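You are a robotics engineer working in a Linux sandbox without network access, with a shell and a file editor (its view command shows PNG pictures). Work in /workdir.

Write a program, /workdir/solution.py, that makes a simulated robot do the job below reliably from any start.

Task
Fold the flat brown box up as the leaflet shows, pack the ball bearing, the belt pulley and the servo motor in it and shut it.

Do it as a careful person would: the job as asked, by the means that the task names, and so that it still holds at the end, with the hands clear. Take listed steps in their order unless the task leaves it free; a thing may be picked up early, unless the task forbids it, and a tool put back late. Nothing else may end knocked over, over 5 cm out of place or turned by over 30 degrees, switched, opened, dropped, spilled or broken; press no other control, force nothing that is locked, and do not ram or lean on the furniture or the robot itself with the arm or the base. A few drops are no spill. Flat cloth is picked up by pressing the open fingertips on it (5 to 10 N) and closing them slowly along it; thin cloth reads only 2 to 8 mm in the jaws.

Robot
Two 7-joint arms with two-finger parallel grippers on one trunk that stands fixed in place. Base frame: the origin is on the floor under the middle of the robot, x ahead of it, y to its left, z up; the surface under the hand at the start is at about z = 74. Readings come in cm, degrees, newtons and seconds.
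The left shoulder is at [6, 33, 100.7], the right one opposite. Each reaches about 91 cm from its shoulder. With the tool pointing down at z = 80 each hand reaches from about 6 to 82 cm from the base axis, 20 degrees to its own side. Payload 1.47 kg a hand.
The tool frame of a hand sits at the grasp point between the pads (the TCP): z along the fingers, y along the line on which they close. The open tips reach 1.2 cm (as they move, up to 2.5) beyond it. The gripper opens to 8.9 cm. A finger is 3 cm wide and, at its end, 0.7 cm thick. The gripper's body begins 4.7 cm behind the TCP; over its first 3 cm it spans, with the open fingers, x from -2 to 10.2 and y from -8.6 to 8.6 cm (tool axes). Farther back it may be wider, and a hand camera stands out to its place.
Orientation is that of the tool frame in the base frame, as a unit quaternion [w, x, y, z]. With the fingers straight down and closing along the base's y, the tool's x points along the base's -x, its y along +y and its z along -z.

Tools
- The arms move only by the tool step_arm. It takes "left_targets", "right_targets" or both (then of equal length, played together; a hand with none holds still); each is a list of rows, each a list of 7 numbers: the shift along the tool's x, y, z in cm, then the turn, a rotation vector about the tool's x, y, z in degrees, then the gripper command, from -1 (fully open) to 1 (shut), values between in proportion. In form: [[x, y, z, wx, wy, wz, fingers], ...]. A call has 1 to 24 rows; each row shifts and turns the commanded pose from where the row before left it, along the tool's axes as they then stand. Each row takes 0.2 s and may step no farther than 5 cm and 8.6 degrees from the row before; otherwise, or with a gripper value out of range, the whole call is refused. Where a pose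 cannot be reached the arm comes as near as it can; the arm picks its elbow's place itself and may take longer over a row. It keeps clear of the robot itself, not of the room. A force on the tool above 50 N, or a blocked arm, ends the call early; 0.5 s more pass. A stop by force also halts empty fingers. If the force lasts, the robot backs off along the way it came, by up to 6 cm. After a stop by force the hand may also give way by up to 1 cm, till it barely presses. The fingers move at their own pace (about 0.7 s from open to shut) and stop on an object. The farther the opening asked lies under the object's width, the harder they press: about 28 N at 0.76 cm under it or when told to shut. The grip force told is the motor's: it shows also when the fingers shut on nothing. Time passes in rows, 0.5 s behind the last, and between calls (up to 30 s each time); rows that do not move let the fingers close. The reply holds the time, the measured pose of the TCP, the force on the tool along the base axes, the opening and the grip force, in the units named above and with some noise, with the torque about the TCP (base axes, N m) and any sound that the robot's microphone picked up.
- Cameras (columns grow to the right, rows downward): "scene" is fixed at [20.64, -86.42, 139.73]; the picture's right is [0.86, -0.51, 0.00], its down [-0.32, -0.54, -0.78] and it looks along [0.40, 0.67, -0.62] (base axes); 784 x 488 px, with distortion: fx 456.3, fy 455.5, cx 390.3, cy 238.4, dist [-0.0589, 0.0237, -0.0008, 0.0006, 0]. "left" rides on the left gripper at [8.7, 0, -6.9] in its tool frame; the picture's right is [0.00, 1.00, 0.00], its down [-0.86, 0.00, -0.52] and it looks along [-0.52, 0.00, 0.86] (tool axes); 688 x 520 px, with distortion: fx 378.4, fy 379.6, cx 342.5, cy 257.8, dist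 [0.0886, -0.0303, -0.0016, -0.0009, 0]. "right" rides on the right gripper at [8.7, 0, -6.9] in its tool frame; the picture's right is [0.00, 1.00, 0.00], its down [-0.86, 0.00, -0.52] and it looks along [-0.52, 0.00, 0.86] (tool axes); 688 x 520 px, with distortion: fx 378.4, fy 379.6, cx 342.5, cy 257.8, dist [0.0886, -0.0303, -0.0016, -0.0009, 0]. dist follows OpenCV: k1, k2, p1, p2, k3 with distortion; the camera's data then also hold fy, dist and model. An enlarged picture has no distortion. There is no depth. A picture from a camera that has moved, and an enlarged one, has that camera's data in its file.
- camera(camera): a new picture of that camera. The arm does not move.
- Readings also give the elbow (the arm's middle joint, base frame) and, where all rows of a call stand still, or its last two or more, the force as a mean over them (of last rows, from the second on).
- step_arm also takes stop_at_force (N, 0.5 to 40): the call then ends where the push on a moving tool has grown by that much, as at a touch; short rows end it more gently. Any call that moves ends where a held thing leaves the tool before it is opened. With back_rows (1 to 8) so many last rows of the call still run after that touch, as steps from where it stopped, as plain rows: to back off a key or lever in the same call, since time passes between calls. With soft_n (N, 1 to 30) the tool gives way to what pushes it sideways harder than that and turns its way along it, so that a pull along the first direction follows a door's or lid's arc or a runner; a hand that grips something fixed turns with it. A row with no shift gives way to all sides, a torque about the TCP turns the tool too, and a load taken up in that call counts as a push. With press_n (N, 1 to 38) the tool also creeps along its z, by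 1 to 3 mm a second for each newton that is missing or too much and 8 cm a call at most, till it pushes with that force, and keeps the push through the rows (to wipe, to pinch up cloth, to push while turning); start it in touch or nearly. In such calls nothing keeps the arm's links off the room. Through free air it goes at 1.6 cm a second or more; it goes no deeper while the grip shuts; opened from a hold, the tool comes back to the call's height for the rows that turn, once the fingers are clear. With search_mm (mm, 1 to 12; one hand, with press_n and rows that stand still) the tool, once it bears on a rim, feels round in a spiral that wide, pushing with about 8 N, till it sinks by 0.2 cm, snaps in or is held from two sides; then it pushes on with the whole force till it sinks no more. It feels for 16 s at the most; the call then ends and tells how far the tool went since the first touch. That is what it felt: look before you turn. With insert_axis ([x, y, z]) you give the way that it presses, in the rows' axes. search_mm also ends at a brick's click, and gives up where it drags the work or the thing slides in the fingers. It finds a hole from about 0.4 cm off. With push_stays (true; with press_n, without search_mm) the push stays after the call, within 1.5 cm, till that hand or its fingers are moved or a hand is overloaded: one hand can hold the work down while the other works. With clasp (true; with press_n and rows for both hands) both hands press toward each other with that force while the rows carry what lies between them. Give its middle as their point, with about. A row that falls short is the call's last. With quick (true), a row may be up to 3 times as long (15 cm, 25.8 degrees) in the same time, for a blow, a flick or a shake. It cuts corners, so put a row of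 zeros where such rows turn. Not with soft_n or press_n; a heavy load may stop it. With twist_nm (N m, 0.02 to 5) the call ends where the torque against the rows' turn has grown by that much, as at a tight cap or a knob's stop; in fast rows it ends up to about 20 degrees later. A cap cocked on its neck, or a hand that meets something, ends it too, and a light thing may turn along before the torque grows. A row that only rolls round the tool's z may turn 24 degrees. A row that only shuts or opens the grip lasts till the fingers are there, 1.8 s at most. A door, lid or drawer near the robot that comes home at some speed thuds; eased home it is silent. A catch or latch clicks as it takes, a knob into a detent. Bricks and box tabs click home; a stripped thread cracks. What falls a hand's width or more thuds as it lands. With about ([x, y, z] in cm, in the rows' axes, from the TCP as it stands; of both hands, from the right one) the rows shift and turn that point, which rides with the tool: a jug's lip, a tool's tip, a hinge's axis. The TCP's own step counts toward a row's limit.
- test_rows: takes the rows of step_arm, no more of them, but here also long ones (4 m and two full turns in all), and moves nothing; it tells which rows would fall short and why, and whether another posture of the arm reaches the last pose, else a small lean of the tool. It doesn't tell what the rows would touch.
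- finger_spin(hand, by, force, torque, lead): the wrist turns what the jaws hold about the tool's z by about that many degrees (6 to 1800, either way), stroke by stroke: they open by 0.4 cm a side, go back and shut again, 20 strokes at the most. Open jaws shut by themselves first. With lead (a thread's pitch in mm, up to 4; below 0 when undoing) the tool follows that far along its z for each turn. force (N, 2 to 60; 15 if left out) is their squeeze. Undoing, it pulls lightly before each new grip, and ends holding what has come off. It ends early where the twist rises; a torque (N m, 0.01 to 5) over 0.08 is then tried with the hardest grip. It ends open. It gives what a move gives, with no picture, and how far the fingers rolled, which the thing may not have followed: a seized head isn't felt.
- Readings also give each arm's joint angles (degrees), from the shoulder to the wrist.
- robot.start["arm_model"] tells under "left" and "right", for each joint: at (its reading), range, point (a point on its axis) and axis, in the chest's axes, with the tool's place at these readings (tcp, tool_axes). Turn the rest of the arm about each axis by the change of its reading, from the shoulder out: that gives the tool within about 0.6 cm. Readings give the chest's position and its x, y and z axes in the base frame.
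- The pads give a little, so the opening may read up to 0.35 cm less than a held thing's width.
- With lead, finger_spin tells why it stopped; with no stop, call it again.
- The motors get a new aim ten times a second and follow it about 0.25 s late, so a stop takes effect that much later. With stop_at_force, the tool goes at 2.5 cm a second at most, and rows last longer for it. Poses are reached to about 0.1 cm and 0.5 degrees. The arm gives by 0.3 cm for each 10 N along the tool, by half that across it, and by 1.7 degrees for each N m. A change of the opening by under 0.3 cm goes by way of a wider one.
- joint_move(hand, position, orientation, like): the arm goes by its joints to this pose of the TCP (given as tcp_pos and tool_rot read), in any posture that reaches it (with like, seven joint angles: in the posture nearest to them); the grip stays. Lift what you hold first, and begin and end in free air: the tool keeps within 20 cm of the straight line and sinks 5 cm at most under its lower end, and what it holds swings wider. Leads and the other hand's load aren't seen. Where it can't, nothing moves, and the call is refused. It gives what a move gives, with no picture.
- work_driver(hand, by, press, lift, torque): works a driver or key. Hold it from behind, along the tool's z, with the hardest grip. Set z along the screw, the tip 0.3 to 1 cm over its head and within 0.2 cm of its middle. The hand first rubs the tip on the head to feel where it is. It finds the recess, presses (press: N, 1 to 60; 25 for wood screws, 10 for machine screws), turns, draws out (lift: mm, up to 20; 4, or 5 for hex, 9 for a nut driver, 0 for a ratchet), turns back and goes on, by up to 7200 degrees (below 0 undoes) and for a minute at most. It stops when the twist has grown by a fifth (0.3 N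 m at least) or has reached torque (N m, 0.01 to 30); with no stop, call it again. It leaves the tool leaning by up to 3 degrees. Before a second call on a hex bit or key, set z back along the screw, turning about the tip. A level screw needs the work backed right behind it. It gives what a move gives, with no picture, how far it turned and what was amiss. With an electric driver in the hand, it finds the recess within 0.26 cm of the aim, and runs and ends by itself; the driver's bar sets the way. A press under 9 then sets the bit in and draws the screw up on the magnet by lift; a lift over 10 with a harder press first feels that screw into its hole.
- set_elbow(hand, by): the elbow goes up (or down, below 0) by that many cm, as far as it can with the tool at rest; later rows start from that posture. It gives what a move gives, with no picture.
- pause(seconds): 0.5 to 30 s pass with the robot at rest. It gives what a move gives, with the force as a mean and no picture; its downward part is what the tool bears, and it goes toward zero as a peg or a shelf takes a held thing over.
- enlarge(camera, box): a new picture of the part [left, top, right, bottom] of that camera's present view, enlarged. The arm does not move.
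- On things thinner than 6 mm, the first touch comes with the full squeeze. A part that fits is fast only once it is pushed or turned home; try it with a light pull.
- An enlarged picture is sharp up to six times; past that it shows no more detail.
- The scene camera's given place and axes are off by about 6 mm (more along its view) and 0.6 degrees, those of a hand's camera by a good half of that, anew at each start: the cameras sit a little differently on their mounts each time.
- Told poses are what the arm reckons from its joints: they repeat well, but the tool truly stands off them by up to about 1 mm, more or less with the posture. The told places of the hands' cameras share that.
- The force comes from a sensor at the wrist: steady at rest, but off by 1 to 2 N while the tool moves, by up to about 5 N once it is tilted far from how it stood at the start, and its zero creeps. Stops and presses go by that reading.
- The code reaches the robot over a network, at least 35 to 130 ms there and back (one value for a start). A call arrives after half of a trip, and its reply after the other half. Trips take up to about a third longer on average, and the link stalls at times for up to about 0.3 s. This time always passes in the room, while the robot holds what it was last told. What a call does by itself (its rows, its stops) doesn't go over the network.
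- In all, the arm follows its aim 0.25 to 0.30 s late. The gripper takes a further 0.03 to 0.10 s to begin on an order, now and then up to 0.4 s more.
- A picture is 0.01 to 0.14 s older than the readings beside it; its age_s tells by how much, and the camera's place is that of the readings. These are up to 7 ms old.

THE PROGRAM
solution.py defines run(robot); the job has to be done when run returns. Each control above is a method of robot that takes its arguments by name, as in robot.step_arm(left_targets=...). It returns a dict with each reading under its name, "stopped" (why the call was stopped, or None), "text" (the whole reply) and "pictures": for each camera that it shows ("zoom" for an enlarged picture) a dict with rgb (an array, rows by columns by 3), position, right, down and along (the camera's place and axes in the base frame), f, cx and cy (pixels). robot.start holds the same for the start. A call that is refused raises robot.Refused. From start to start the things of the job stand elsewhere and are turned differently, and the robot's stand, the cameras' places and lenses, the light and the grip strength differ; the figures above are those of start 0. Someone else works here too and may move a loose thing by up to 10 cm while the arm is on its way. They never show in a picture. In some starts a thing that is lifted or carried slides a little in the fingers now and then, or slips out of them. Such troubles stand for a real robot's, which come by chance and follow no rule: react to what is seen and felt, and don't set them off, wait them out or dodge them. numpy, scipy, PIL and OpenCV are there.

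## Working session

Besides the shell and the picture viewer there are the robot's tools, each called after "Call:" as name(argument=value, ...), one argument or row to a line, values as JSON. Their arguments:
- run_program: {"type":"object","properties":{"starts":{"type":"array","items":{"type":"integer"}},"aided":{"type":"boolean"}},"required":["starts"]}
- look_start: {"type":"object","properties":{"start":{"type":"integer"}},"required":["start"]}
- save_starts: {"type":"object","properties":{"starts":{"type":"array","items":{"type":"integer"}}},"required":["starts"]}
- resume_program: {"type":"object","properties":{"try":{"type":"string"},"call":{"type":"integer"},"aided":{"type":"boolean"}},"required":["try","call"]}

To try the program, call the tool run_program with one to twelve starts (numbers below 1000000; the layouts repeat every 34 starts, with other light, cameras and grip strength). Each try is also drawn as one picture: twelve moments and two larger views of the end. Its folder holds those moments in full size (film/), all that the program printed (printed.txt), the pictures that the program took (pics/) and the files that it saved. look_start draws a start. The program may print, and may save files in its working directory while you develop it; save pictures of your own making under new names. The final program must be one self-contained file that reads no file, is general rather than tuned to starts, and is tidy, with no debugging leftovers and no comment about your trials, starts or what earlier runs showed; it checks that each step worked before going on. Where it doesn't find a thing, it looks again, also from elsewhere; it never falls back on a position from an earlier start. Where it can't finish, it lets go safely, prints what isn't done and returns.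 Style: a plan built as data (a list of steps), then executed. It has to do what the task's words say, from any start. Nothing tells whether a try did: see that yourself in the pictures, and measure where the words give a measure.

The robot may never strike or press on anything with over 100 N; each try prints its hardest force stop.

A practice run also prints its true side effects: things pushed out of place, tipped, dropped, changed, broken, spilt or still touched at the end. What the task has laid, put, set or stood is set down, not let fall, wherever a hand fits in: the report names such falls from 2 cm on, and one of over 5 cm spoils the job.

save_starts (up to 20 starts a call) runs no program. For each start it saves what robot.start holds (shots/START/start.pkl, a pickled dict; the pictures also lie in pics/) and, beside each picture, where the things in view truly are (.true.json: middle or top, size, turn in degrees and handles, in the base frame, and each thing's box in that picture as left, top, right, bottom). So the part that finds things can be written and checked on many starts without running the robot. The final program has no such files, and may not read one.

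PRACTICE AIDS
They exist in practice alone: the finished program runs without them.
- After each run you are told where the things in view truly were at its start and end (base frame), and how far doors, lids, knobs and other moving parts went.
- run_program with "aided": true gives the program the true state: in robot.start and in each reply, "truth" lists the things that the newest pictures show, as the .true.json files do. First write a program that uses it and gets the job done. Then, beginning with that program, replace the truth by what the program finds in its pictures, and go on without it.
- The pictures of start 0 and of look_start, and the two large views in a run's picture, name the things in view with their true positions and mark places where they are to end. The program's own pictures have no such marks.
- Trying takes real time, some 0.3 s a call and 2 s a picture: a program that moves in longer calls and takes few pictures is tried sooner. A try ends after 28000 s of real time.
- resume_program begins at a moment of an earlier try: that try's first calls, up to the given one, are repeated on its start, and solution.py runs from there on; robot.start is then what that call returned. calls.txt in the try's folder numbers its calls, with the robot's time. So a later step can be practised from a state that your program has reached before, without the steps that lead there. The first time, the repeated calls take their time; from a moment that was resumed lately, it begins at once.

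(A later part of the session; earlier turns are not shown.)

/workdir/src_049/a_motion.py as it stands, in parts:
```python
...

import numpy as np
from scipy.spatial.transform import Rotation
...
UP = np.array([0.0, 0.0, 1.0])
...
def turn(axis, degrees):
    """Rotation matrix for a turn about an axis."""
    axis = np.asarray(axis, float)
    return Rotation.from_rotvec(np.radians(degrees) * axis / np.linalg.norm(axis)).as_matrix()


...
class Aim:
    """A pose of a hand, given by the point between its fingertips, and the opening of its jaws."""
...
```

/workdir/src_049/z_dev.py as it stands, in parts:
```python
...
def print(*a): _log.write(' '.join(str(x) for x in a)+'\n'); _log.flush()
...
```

Call:
run_program(
  starts=[3,15,26],
  aided=true,
)

```text
start 3: the program ran to its end; ended at 35 s after 19 calls; force stops 0; side effects: none; picture: runs/050_start3/film.png
truly, at the start (base frame, cm): flat brown box middle [48.8, 6.3, 74.1], turned 140.0 degrees; ball bearing middle [71.7, 21.0, 74.9], turned -12.0 degrees; flat brown box inside top [48.7, 6.2, 74.3], turned 140.0 degrees; belt pulley middle [46.1, 30.3, 74.9], turned -75.0 degrees; servo motor middle [38.4, 26.1, 74.9], turned -154.0 degrees; flat brown box lid middle [34.7, -10.7, 74.1], turned to -0.0 degrees (shut 90.0, open 0.0); flat brown box back wall middle [41.6, -2.4, 74.1], turned to -0.0 degrees (shut 90.0, open 0.0); flat brown box left lid wing middle [43.6, -18.5, 74.1], turned to 0.0 degrees (shut 90.0, open 0.0); flat brown box right front ear middle [46.2, 23.2, 74.1], turned to 0.0 degrees (shut 90.0, open 0.0); flat brown box left back ear middle [51.5, -10.5, 74.1], turned to 0.0 degrees (shut 90.0, open 0.0); flat brown box right lid wing middle [25.5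, -3.5, 74.1], turned to 0.0 degrees (shut 90.0, open 0.0); flat brown box right back ear middle [31.8, 5.8, 74.1], turned to 0.0 degrees (shut 90.0, open 0.0); flat brown box lid flap middle [28.1, -18.7, 74.1], turned to 0.0 degrees (shut 90.0, open 0.0); flat brown box right side middle [39.0, 14.5, 74.1], turned to 0.0 degrees (shut 90.0, open 0.0); flat brown box left side middle [58.7, -1.8, 74.1], turned to -0.0 degrees (shut 90.0, open 0.0); flat brown box front wall middle [56.1, 15.1, 74.1], turned to -0.0 degrees (shut 90.0, open 0.0)
truly, at the end (base frame, cm): flat brown box middle [48.8, 6.3, 74.1], turned 140.0 degrees; ball bearing middle [71.7, 21.0, 74.9], turned -12.0 degrees; flat brown box inside top [48.7, 6.2, 74.3], turned 140.0 degrees; belt pulley middle [46.1, 30.3, 74.9], turned -75.0 degrees; servo motor middle [38.4, 26.1, 74.9], turned -154.0 degrees; flat brown box back wall middle [41.6, -2.4, 74.1], turned to -0.0 degrees (shut 90.0, open 0.0); flat brown box left back ear middle [51.5, -10.5, 74.1], turned to 0.0 degrees (shut 90.0, open 0.0); flat brown box lid middle [34.7, -10.7, 74.1], turned to -0.0 degrees (shut 90.0, open 0.0); flat brown box left side middle [58.7, -1.8, 74.1], turned to -0.0 degrees (shut 90.0, open 0.0); flat brown box left lid wing middle [43.6, -18.5, 74.1], turned to 0.0 degrees (shut 90.0, open 0.0); flat brown box right back ear middle [31.8, 5.8, 74.1], turned to 0.0 degrees (shut 90.0, open 0.0); flat brown box right side middle [39.0, 14.5, 74.1], turned to 0.0 degrees (shut 90.0, open 0.0); flat brown box right lid wing middle [25.5, -3.5, 74.1], turned to 0.0 degrees (shut 90.0, open 0.0); flat brown box front wall middle [56.1, 15.1, 74.1], turned to -0.0 degrees (shut 90.0, open 0.0); flat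 brown box left front ear middle [65.9, 6.8, 74.1], turned to -0.0 degrees (shut 90.0, open 0.0); flat brown box lid flap middle [28.1, -18.7, 74.1], turned to 0.0 degrees (shut 90.0, open 0.0)
truly, parts that move: flat brown box lid turns from 90 (shut) to 0 (open) degrees: -0 at the start, -0 to -0 on the way, -0 at the end; flat brown box back wall turns from 90 (shut) to 0 (open) degrees: -0 at the start, -0 to -0 on the way, -0 at the end; flat brown box left lid wing turns from 90 (shut) to 0 (open) degrees: 0 at the start, 0 to 0 on the way, 0 at the end; flat brown box right front ear turns from 90 (shut) to 0 (open) degrees: 0 at the start, 0 to 0 on the way, 0 at the end; flat brown box left back ear turns from 90 (shut) to 0 (open) degrees: 0 at the start, 0 to 0 on the way, 0 at the end; flat brown box right lid wing turns from 90 (shut) to 0 (open) degrees: 0 at the start, 0 to 0 on the way, 0 at the end; flat brown box right back ear turns from 90 (shut) to 0 (open) degrees: 0 at the start, 0 to 0 on the way, 0 at the end; flat brown box lid flap turns from 90 (shut) to 0 (open) degrees: 0 at the start, 0 to 0 on the way, 0 at the end

start 15: the program ran to its end; ended at 30 s after 19 calls; force stops 0; side effects: none; picture: runs/050_start15/film.png
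truly, at the start (base frame, cm): flat brown box middle [55.0, -31.3, 74.1], turned -165.0 degrees; ball bearing middle [41.4, 2.2, 74.9], turned 178.0 degrees; flat brown box inside top [55.0, -31.4, 74.3], turned -165.0 degrees; belt pulley middle [56.1, 2.6, 74.9], turned -135.0 degrees; servo motor middle [50.6, -4.6, 74.9], turned 169.0 degrees; flat brown box right side middle [42.6, -34.5, 74.1], turned to 0.0 degrees (shut 90.0, open 0.0); flat brown box inner wall middle [50.6, -14.6, 74.1], turned to -0.0 degrees (shut 90.0, open 0.0); flat brown box right back ear middle [45.5, -45.4, 74.1], turned to 0.0 degrees (shut 90.0, open 0.0); flat brown box right front ear middle [39.7, -23.7, 74.1], turned to -0.0 degrees (shut 90.0, open 0.0); flat brown box wall top middle [51.3, -17.4, 74.1], turned to -0.0 degrees (shut 90.0, open 0.0); flat brown box front wall middle [52.1, -20.3, 74.1], turned to -0.0 degrees (shut 90.0, open 0.0); flat brown box back wall middle [57.9, -42.2, 74.1], turned to -0.0 degrees (shut 90.0, open 0.0); blue plug middle [57.6, 37.6, 74.7], turned -93.0 degrees; flat brown box left front ear middle [64.5, -17.1, 74.1], turned to -0.0 degrees (shut 90.0, open 0.0); flat brown box right lid wing middle [49.4, -56.0, 74.1], turned to 0.0 degrees (shut 90.0, open 0.0); flat brown box lid middle [60.7, -52.6, 74.1], turned to 0.0 degrees (shut 90.0, open 0.0)
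truly, at the end (base frame, cm): flat brown box middle [55.0, -31.3, 74.1], turned -165.0 degrees; ball bearing middle [41.4, 2.2, 74.9], turned 178.0 degrees; flat brown box inside top [55.0, -31.4, 74.3], turned -165.0 degrees; belt pulley middle [56.1, 2.6, 74.9], turned -135.0 degrees; servo motor middle [50.6, -4.6, 74.9], turned 169.0 degrees; flat brown box back wall middle [57.9, -42.2, 74.1], turned to -0.0 degrees (shut 90.0, open 0.0); flat brown box lid middle [60.7, -52.6, 74.1], turned to 0.0 degrees (shut 90.0, open 0.0); flat brown box right back ear middle [45.5, -45.4, 74.1], turned to 0.0 degrees (shut 90.0, open 0.0); flat brown box left back ear middle [70.3, -38.8, 74.1], turned to 0.0 degrees (shut 90.0, open 0.0); flat brown box right lid wing middle [49.4, -56.0, 74.1], turned to 0.0 degrees (shut 90.0, open 0.0); flat brown box right side middle [42.6, -34.5, 74.1], turned to 0.0 degrees (shut 90.0, open 0.0); flat brown box left lid wing middle [72.1, -50.0, 74.1], turned to 0.0 degrees (shut 90.0, open 0.0); flat brown box left side middle [67.4, -28.0, 74.1], turned to 0.0 degrees (shut 90.0, open 0.0); flat brown box lid flap middle [63.3, -62.6, 74.1], turned to 0.0 degrees (shut 90.0, open 0.0); flat brown box front wall middle [52.1, -20.3, 74.1], turned to -0.0 degrees (shut 90.0, open 0.0); flat brown box right front ear middle [39.7, -23.7, 74.1], turned to -0.0 degrees (shut 90.0, open 0.0)
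truly, parts that move: flat brown box right side turns from 90 (shut) to 0 (open) degrees: 0 at the start, 0 to 0 on the way, 0 at the end; flat brown box inner wall turns from 90 (shut) to 0 (open) degrees: -0 at the start, -0 to -0 on the way, -0 at the end; flat brown box right back ear turns from 90 (shut) to 0 (open) degrees: 0 at the start, 0 to 0 on the way, 0 at the end; flat brown box right front ear turns from 90 (shut) to 0 (open) degrees: -0 at the start, -0 to -0 on the way, -0 at the end; flat brown box wall top turns from 90 (shut) to 0 (open) degrees: -0 at the start, -0 to -0 on the way, -0 at the end; flat brown box front wall turns from 90 (shut) to 0 (open) degrees: -0 at the start, -0 to -0 on the way, -0 at the end; flat brown box back wall turns from 90 (shut) to 0 (open) degrees: -0 at the start, -0 to -0 on the way, -0 at the end; flat brown box left front ear turns from 90 (shut) to 0 (open) degrees: -0 at the start, -0 to -0 on the way, -0 at the end

start 26: the program ran to its end; ended at 33 s after 19 calls; force stops 0; side effects: none; picture: runs/050_start26/film.png
truly, at the start (base frame, cm): flat brown box middle [63.7, -32.7, 74.1], turned 155.0 degrees; ball bearing middle [50.5, 3.6, 74.9], turned -140.0 degrees; flat brown box inside top [63.7, -32.9, 74.3], turned 155.0 degrees; belt pulley middle [61.3, 9.5, 74.9], turned -146.0 degrees; servo motor middle [73.6, -0.1, 74.9], turned 69.0 degrees; flat brown box right side middle [52.1, -27.3, 74.1], turned to 0.0 degrees (shut 90.0, open 0.0); flat brown box right back ear middle [47.4, -37.5, 74.1], turned to 0.0 degrees (shut 90.0, open 0.0); flat brown box right front ear middle [56.9, -17.1, 74.1], turned to -0.0 degrees (shut 90.0, open 0.0); flat brown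 box right lid wing middle [43.6, -48.1, 74.1], turned to 0.0 degrees (shut 90.0, open 0.0); flat brown box back wall middle [59.0, -43.0, 74.1], turned to -0.0 degrees (shut 90.0, open 0.0); flat brown box front wall middle [68.5, -22.5, 74.1], turned to -0.0 degrees (shut 90.0, open 0.0); flat brown box lid middle [54.4, -52.8, 74.1], turned to 0.0 degrees (shut 90.0, open 0.0); flat brown box wall top middle [69.8, -19.8, 74.1], turned to -0.0 degrees (shut 90.0, open 0.0); flat brown box inner wall middle [71.1, -17.1, 74.1], turned to -0.0 degrees (shut 90.0, open 0.0); flat brown box left side middle [75.4, -38.2, 74.1], turned to 0.0 degrees (shut 90.0, open 0.0); flat brown box left back ear middle [70.6, -48.3, 74.1], turned to 0.0 degrees (shut 90.0, open 0.0)
truly, at the end (base frame, cm): flat brown box middle [63.7, -32.7, 74.1], turned 155.0 degrees; ball bearing middle [50.5, 3.6, 74.9], turned -140.0 degrees; flat brown box inside top [63.7, -32.9, 74.3], turned 155.0 degrees; belt pulley middle [61.3, 9.5, 74.9], turned -146.0 degrees; servo motor middle [73.6, -0.1, 74.9], turned 69.0 degrees; flat brown box back wall middle [59.0, -43.0, 74.1], turned to -0.0 degrees (shut 90.0, open 0.0); flat brown box left back ear middle [70.6, -48.3, 74.1], turned to 0.0 degrees (shut 90.0, open 0.0); flat brown box lid middle [54.4, -52.8, 74.1], turned to 0.0 degrees (shut 90.0, open 0.0); flat brown box left side middle [75.4, -38.2, 74.1], turned to 0.0 degrees (shut 90.0, open 0.0); flat brown box left lid wing middle [64.9, -58.1, 74.1], turned to 0.0 degrees (shut 90.0, open 0.0); flat brown box right back ear middle [47.4, -37.5, 74.1], turned to 0.0 degrees (shut 90.0, open 0.0); flat brown box right side middle [52.1, -27.3, 74.1], turned to 0.0 degrees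 (shut 90.0, open 0.0); flat brown box right lid wing middle [43.6, -48.1, 74.1], turned to 0.0 degrees (shut 90.0, open 0.0); flat brown box front wall middle [68.5, -22.5, 74.1], turned to -0.0 degrees (shut 90.0, open 0.0); flat brown box lid flap middle [50.0, -62.1, 74.1], turned to 0.0 degrees (shut 90.0, open 0.0); flat brown box left front ear middle [80.1, -28.0, 74.1], turned to -0.0 degrees (shut 90.0, open 0.0)
truly, parts that move: flat brown box right side turns from 90 (shut) to 0 (open) degrees: 0 at the start, 0 to 0 on the way, 0 at the end; flat brown box right back ear turns from 90 (shut) to 0 (open) degrees: 0 at the start, 0 to 0 on the way, 0 at the end; flat brown box right front ear turns from 90 (shut) to 0 (open) degrees: -0 at the start, -0 to -0 on the way, -0 at the end; flat brown box right lid wing turns from 90 (shut) to 0 (open) degrees: 0 at the start, 0 to 0 on the way, 0 at the end; flat brown box back wall turns from 90 (shut) to 0 (open) degrees: -0 at the start, -0 to -0 on the way, -0 at the end; flat brown box front wall turns from 90 (shut) to 0 (open) degrees: -0 at the start, -0 to -0 on the way, -0 at the end; flat brown box lid turns from 90 (shut) to 0 (open) degrees: 0 at the start, 0 to 0 on the way, 0 at the end; flat brown box wall top turns from 90 (shut) to 0 (open) degrees: -0 at the start, -0 to -0 on the way, -0 at the end
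```

```bash
cd /workdir; ls runs/050_start3; cat runs/050_start*/log.txt | cut -c1-150 | grep -v ' mv \| jm ' ; cat > dev/pk.py <<'E'
import pickle,glob,numpy as np,cv2,sys
def load(pat): return [dict(pickle.load(open(f,'rb')),file=f) for f in sorted(glob.glob('/workdir/runs/'+pat))]
def sheet(ims,cols,out='/workdir/v/a.png',scale=1.0):
    ims=[cv2.resize(i,None,fx=scale,fy=scale,interpolation=cv2.INTER_AREA if scale<1 else cv2.INTER_CUBIC) if scale!=1 else i for i in ims]
    h=max(i.shape[0] for i in ims); w=max(i.shape[1] for i in ims)
    rows=-(-len(ims)//cols); S=np.zeros((rows*h,cols*w,3),'u1')
    for k,i in enumerate(ims):
        if i.ndim==2: i=np.dstack([i]*3)
        S[k//cols*h:k//cols*h+i.shape[0],k%cols*w:k%cols*w+i.shape[1]]=i
    cv2.imwrite(out,S[:,:,::-1])
if __name__=='__main__':
    sheet([p['rgb'] for a in sys.argv[3:] for p in load(a)],int(sys.argv[1]),scale=float(sys.argv[2]))
E
python dev/pk.py 4 0.55 '050_start3/*.pkl' '050_start26/*.pkl'
```

```text
01_sv_left.pkl
02_sv_right.pkl
03_cal_left.pkl
04_cal_left.pkl
05_cal_left.pkl
06_cal_right.pkl
07_cal_right.pkl
08_cal_right.pkl
calls.txt
film
film.png
log.txt
pics
printed.txt
solution.py

== sv t= 0.0
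a hand can't reach where it should
a hand didn't get where it should
a hand didn't get where it should
END 

== sv t= 0.0
a hand didn't get where it should
a hand can't reach where it should
a hand didn't get where it should
END 

== sv t= 0.0
END 
```

View /workdir/v/a.png

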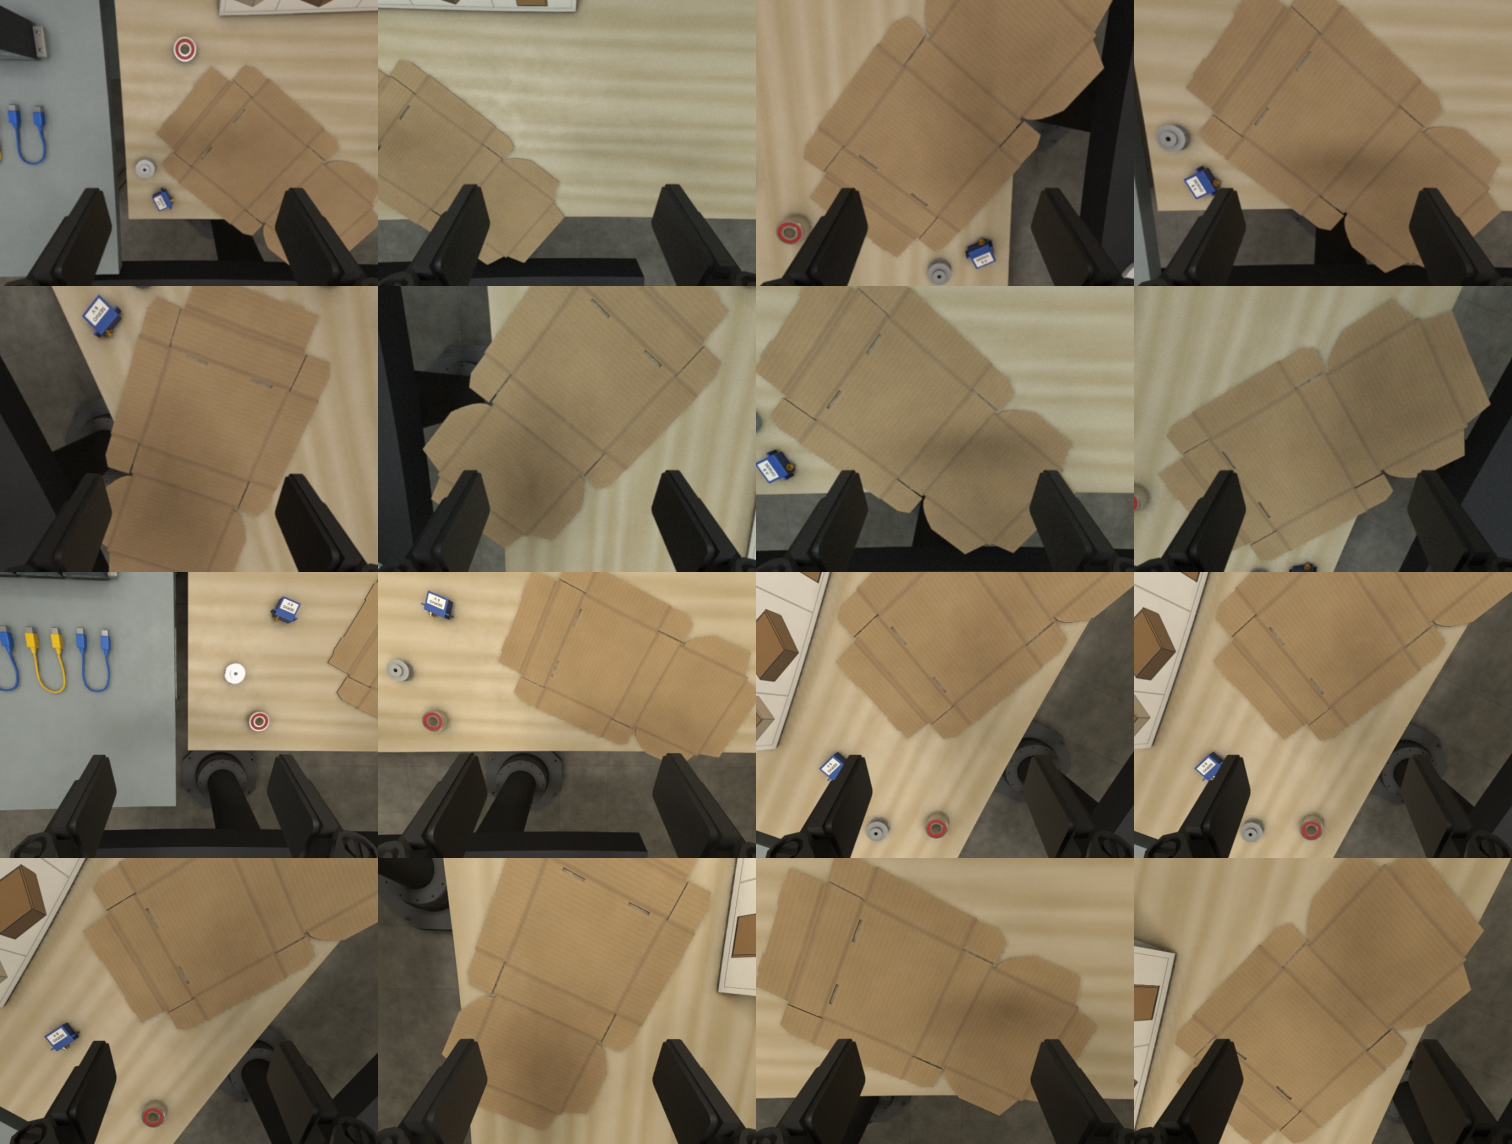

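```bash
cd /workdir; python - <<'E'
import sys; sys.path.insert(0,'dev')
from pk import *
a=load('050_start3/07*')[0]['rgb']; b=load('050_start26/07*')[0]['rgb']; c=load('050_start26/01*')[0]['rgb']
sheet([a[0:200,100:400],a[170:370,380:680],b[200:400,20:320],c[100:300,388:688]],2,scale=2.5)
for p in load('050_start*/01*')+load('050_start*/02*'): print(p['rgb'].shape,p['f'],p['cx'],p['dist'],np.round(p['poses'][p['hand']][1].T@(p['position']-p['poses'][p['hand']][0]),2),np.round(p['poses'][p['hand']][1].T@p['along'],3))
for s in range(0,34,3):
    d=pickle.load(open(f'shots/{s}/start.pkl','rb')); p=d['pictures']['left']; print(s,p['rgb'].shape,p['f'],np.round(np.array(p['position'])-d['left_tcp_pos'],1),np.round(p['along'],2))
E
```

```text
(520, 688, 3) 378.4 342.5 [ 0.0886 -0.0303 -0.0016 -0.0009  0.    ] [ 8.74 -0.01 -7.01] [-0.518 -0.001  0.855]
(520, 688, 3) 378.4 342.5 [ 0.0886 -0.0303 -0.0016 -0.0009  0.    ] [ 8.69  0.06 -7.02] [-0.518 -0.001  0.855]
(520, 688, 3) 378.4 342.5 [ 0.0886 -0.0303 -0.0016 -0.0009  0.    ] [ 8.77  0.04 -7.01] [-0.52   0.     0.854]
(520, 688, 3) 378.4 342.5 [ 0.0886 -0.0303 -0.0016 -0.0009  0.    ] [ 8.65 -0.04 -6.81] [-0.518  0.002  0.855]
(520, 688, 3) 378.4 342.5 [ 0.0886 -0.0303 -0.0016 -0.0009  0.    ] [ 8.63 -0.04 -6.87] [-0.52   0.002  0.854]
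(520, 688, 3) 378.4 342.5 [ 0.0886 -0.0303 -0.0016 -0.0009  0.    ] [ 8.65 -0.03 -6.84] [-0.519  0.001  0.855]
0 (520, 688, 3) 378.4 [-8.7  0.   7.1] [ 0.52  0.   -0.86]
3 (520, 688, 3) 378.4 [-8.6 -0.1  7. ] [ 0.52 -0.   -0.86]
6 (520, 688, 3) 378.4 [-8.7  0.   7. ] [ 0.52  0.   -0.86]
9 (520, 688, 3) 378.4 [-8.6  0.   7. ] [ 0.52  0.   -0.86]
12 (520, 688, 3) 378.4 [-8.6 -0.   7. ] [ 0.52  0.   -0.86]
15 (520, 688, 3) 378.4 [-8.6  0.   7. ] [ 0.52  0.   -0.86]
18 (520, 688, 3) 378.4 [-8.6  0.   7.1] [ 0.52  0.   -0.86]
21 (520, 688, 3) 378.4 [-8.7 -0.   7.1] [ 0.52  0.   -0.86]
24 (520, 688, 3) 378.4 [-8.7 -0.   7. ] [ 0.52 -0.   -0.86]
27 (520, 688, 3) 378.4 [-8.6  0.   7.1] [ 0.52  0.   -0.86]
30 (520, 688, 3) 378.4 [-8.7  0.   7. ] [ 0.52  0.   -0.86]
33 (520, 688, 3) 378.4 [-8.6  0.   7. ] [ 0.52 -0.   -0.86]
```

View /workdir/v/a.png

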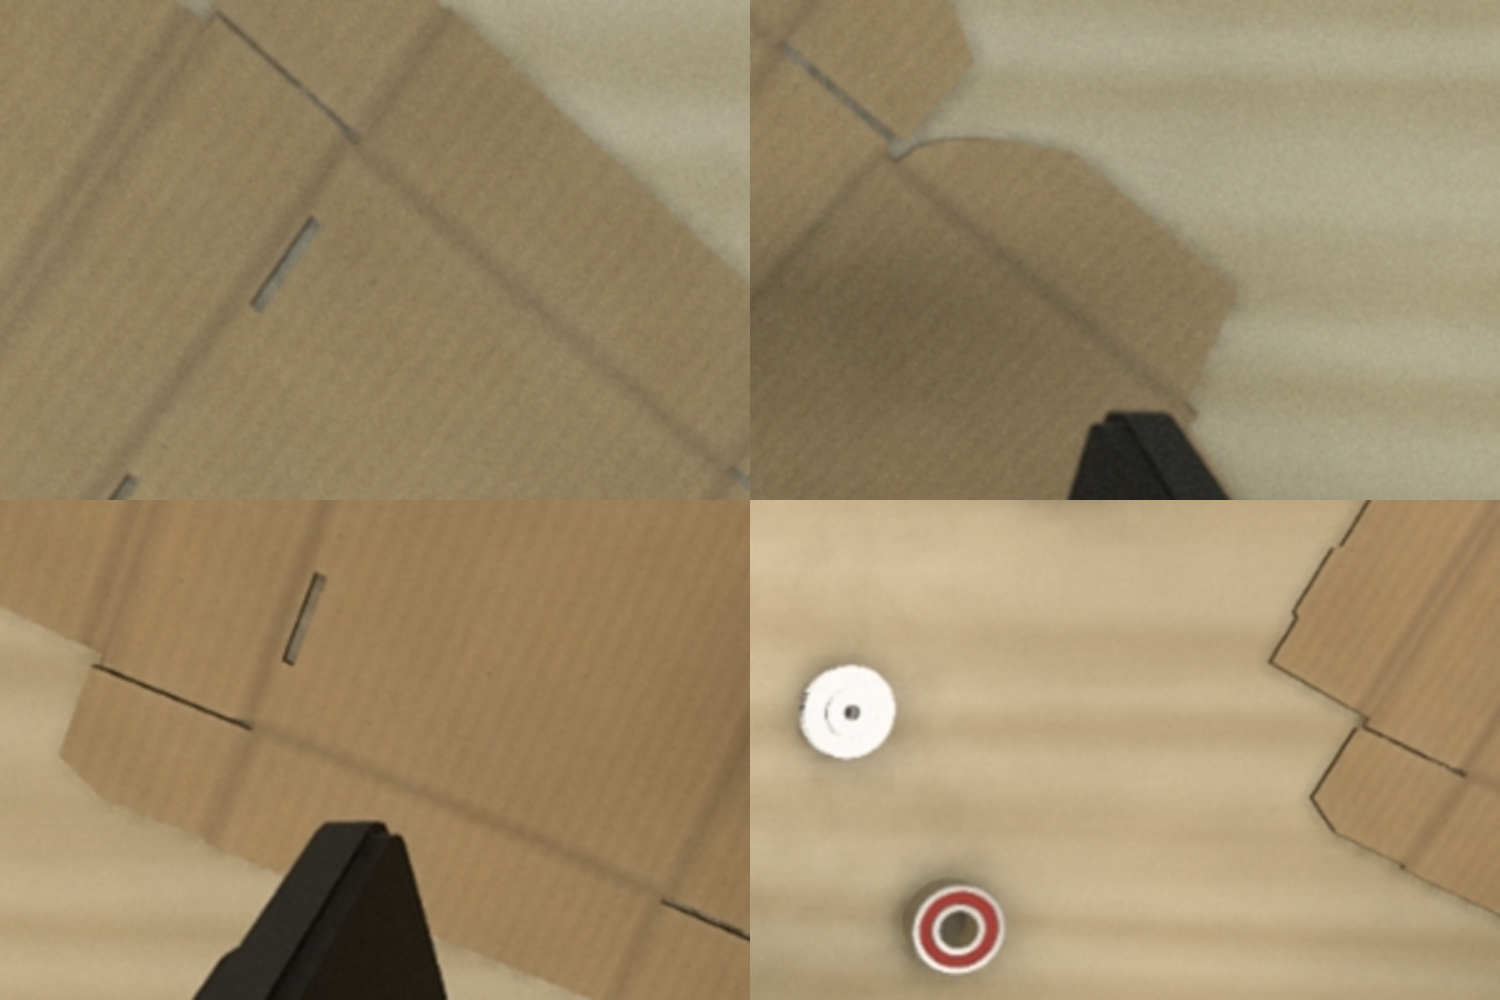

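```bash
cd /workdir; cat > src/b_sight.py <<'E'

# The blank, in its own frame: x across it, y from the middle of the floor toward the front wall.
TABLE = 74.0
CARD = 0.3
HALF_X, HALF_Y, WALL = 10.15, 8.65, 5.32
EAR_Y = 8.33
SIDES = {-1: "near", 1: "far"}
ENDS = {-1: "back", 1: "front"}


def both_ways(half):
    return half + [(-x, y) for x, y in reversed(half)]


def cut_blank():
    """Each panel's parent and outline. The outline's last and first corner lie on its crease."""
    panels = {
        "floor": (None, both_ways([(HALF_X, -HALF_Y), (HALF_X, HALF_Y)])),
        "front wall": ("floor", both_ways([(10.15, HALF_Y), (10.15, 13.96)])),
        "wall top": ("front wall", both_ways([(9.9, 13.96), (9.9, 14.65)])),
        "inner wall": ("wall top", both_ways([(9.9, 14.65), (9.6, 19.7)])),
        "back wall": ("floor", both_ways([(10.15, -HALF_Y), (10.15, -13.96)])),
        "lid": ("back wall", both_ways([(9.68, -13.96), (9.68, -30.24)])),
        "flap": ("lid", both_ways([(9.25, -30.24), (8.05, -34.7)]))}
    for side, name in SIDES.items():
        wing = [(9.68, -14.6), (11.0, -15.2), (12.4, -16.5), (14.1, -19.3), (14.1, -27.9), (9.68, -29.7)]
        wall = [(HALF_X, -EAR_Y), (HALF_X + WALL, -EAR_Y), (HALF_X + WALL, EAR_Y), (HALF_X, EAR_Y)]
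        ear = [(10.4, EAR_Y), (10.4, 14.35), (14.2, 14.35), (15.25, 12.3), (15.25, EAR_Y)]
        panels[f"{name} wing"] = "lid", [(side * x, y) for x, y in wing]
        panels[f"{name} side"] = "floor", [(side * x, y) for x, y in wall]
        for end, place in ENDS.items():
            panels[f"{name} {place} ear"] = f"{name} side", [(side * x, end * y) for x, y in ear]
    return {name: (parent, np.array([(x, y, CARD / 2) for x, y in outline])) for name, (parent, outline) in panels.items()}


PANELS = cut_blank()


class Box:
    """Where the box stands, and by how much each panel is folded up."""

    def __init__(self, x, y, yaw, folds=()):
        self.origin, self.yaw, self.rot = np.array([x, y, TABLE]), yaw, turn(UP, yaw)
        self.folds = {**dict.fromkeys(PANELS, 0.0), **dict(folds)}

    def world(self, points):
        return self.origin + np.asarray(points, float) @ self.rot.T

    def local(self, points):
        return (np.asarray(points, float) - self.origin) @ self.rot

    def aim(self, point, rot, opening=0.0):
        return Aim(self.world(point), self.rot @ rot, opening)

    def folded(self, folds):
        return Box(*self.origin[:2], self.yaw, {**self.folds, **folds})

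    def frames(self):
        """For each panel the turn and the shift that take it from the flat blank to where it is."""
        frames = {}
        for name, (parent, outline) in PANELS.items():
            if parent is None:
                frames[name] = self.rot, self.origin
                continue
            axis = outline[0] - outline[-1]
            fold = turn(axis * np.sign(np.cross(axis, outline[1] - outline[0])[2]), self.folds[name])
            rot, shift = frames[parent]
            frames[name] = rot @ fold, rot @ (outline[0] - fold @ outline[0]) + shift
        return frames


class View:
    """A picture from a hand's camera, taken with the jaws wide open."""

    def __init__(self, picture, mount):
        self.picture, self.rgb = picture, picture["rgb"].astype(np.float32)
        self.remount(mount)
        self.clear = np.full(self.rgb.shape[:2], 255, np.uint8)
        height, width = self.clear.shape
        for side in (-1, 1):
            finger = np.array([(0.19, 0.63), (0.28, 0.63), (0.5, 0.93), (0.5, 1), (0.23, 1), (0.17, 0.72)])
            cv2.fillPoly(self.clear, [np.int32((finger * [side, 1] + [0.5, 0]) * [width, height])], 0)

    def remount(self, mount):
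        """Corrects the camera's told place by a shift and a turn in its own axes."""
        axes = np.array([self.picture[key] for key in ("right", "down", "along")], float).T
        self.position = self.picture["position"] + axes @ mount[:3]
        self.axes = axes @ Rotation.from_rotvec(mount[3:], degrees=True).as_matrix()

    def project(self, points):
        """Column and row at which points show."""
        x, y, z = np.moveaxis((points - self.position) @ self.axes, -1, 0)
        x, y = x / np.maximum(z, 0.1), y / np.maximum(z, 0.1)
        k1, k2, p1, p2, k3 = self.picture["dist"]
        r = np.minimum(x * x + y * y, 2.0)
        radial = 1 + r * (k1 + r * (k2 + r * k3))
        return np.stack([self.picture["f"] * (x * radial + 2 * p1 * x * y + p2 * (r + 2 * x * x)) + self.picture["cx"],
                         self.picture["fy"] * (y * radial + 2 * p2 * x * y + p1 * (r + 2 * y * y)) + self.picture["cy"]], -1)

    def sample(self, pixels):
        """The colours at a table of pixels, and whether each is in plain sight."""
        pixels = pixels.astype(np.float32)
        return (cv2.remap(self.rgb, pixels, None, cv2.INTER_LINEAR, borderMode=cv2.BORDER_REPLICATE),
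                cv2.remap(self.clear, pixels, None, cv2.INTER_NEAREST) > 0)

    def from_above(self, grid, height):
        """The picture laid onto a level plane over the table."""
        return self.sample(self.project(grid.points + height * UP))


class Grid:
    """A raster on the table: rows run along x, columns along y."""

    def __init__(self, low, high, cell):
        self.low, self.cell = np.array(low, float), cell
        x, y = np.meshgrid(*(np.arange(first, last, cell) for first, last in zip(low, high)), indexing="ij")
        self.points = np.stack([x, y, np.full_like(x, TABLE)], -1)

    def peak(self, scores):
        index = np.unravel_index(np.argmax(scores), scores.shape)
        return self.points[index], scores[index]


DESK = Grid((20, -72), (96, 52), 0.5)


def bare_table(views):
    """Where the raster shows wood or card: light and warm in colour, unlike the floor, paper and other furniture."""
    votes = 0
    for view in views:
        colours, seen = view.from_above(DESK, 0)
        warmth, light = colours[..., 0] - colours[..., 2], colours.sum(-1)
        warm = seen & (warmth > 0.45 * np.percentile(warmth[seen], 90))
        votes = votes + np.where(warm & (light > 0.55 * np.median(light[warm])), 1, -1) * seen
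    return cv2.morphologyEx(np.uint8(votes > 0), cv2.MORPH_CLOSE, np.ones((3, 3))) > 0
E
sed -i 's/^import numpy as np/import cv2\nimport numpy as np/' src/a_motion.py
cat > dev/v.py <<'E'
import sys; sys.path.insert(0,'/workdir/dev')
from pk import *
for f in sorted(glob.glob('/workdir/src/[ab]*_*.py')): exec(compile(open(f).read(),f,'exec'))
np.set_printoptions(precision=2,suppress=True,linewidth=200)
NAMES={'left side':'far side','right side':'near side','left front ear':'far front ear','right front ear':'near front ear','left back ear':'far back ear','right back ear':'near back ear','front wall':'front wall','wall top':'wall top','inner wall':'inner wall','back wall':'back wall','lid':'lid','left lid wing':'far wing','right lid wing':'near wing','lid flap':'flap'}
def tbox(p):
    T=p['truth']; b=T['flat brown box']
    return Box(b['centre'][0],b['centre'][1],b['yaw']%360-180,{n:T[k]['now'] for k,n in NAMES.items() if k in T})
def overlay(view,box,s=2):
    im=cv2.resize(view.picture['rgb'],None,fx=s,fy=s,interpolation=cv2.INTER_CUBIC)
    for n,(R,t) in box.frames().items():
        o=PANELS[n][1]+[0,0,CARD/2]; P=np.vstack([np.linspace(a,b,int(np.linalg.norm(a-b)/0.5)+2) for a,b in zip(o,np.roll(o,-1,0))])@R.T+t
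        for u in (view.project(P)+0.5)*s-0.5: cv2.circle(im,tuple(np.int32(np.round(u*8))),6,(0,0,255),-1,cv2.LINE_AA,3)
    return im
E
python - <<'E'
exec(open('/workdir/dev/v.py').read())
ims=[]
for s in (3,15,26):
    ps=load(f'050_start{s}/0[12]*'); V=[View(p,np.zeros(6)) for p in ps]
    for v in V:
        c,seen=v.from_above(DESK,0); ims.append(np.uint8(c*(0.3+0.7*seen[...,None]))[::-1,::-1])
    ims.append(np.uint8(bare_table(V)*255)[::-1,::-1])
sheet(ims,3,scale=2)
E
```

```text
(no output)
```

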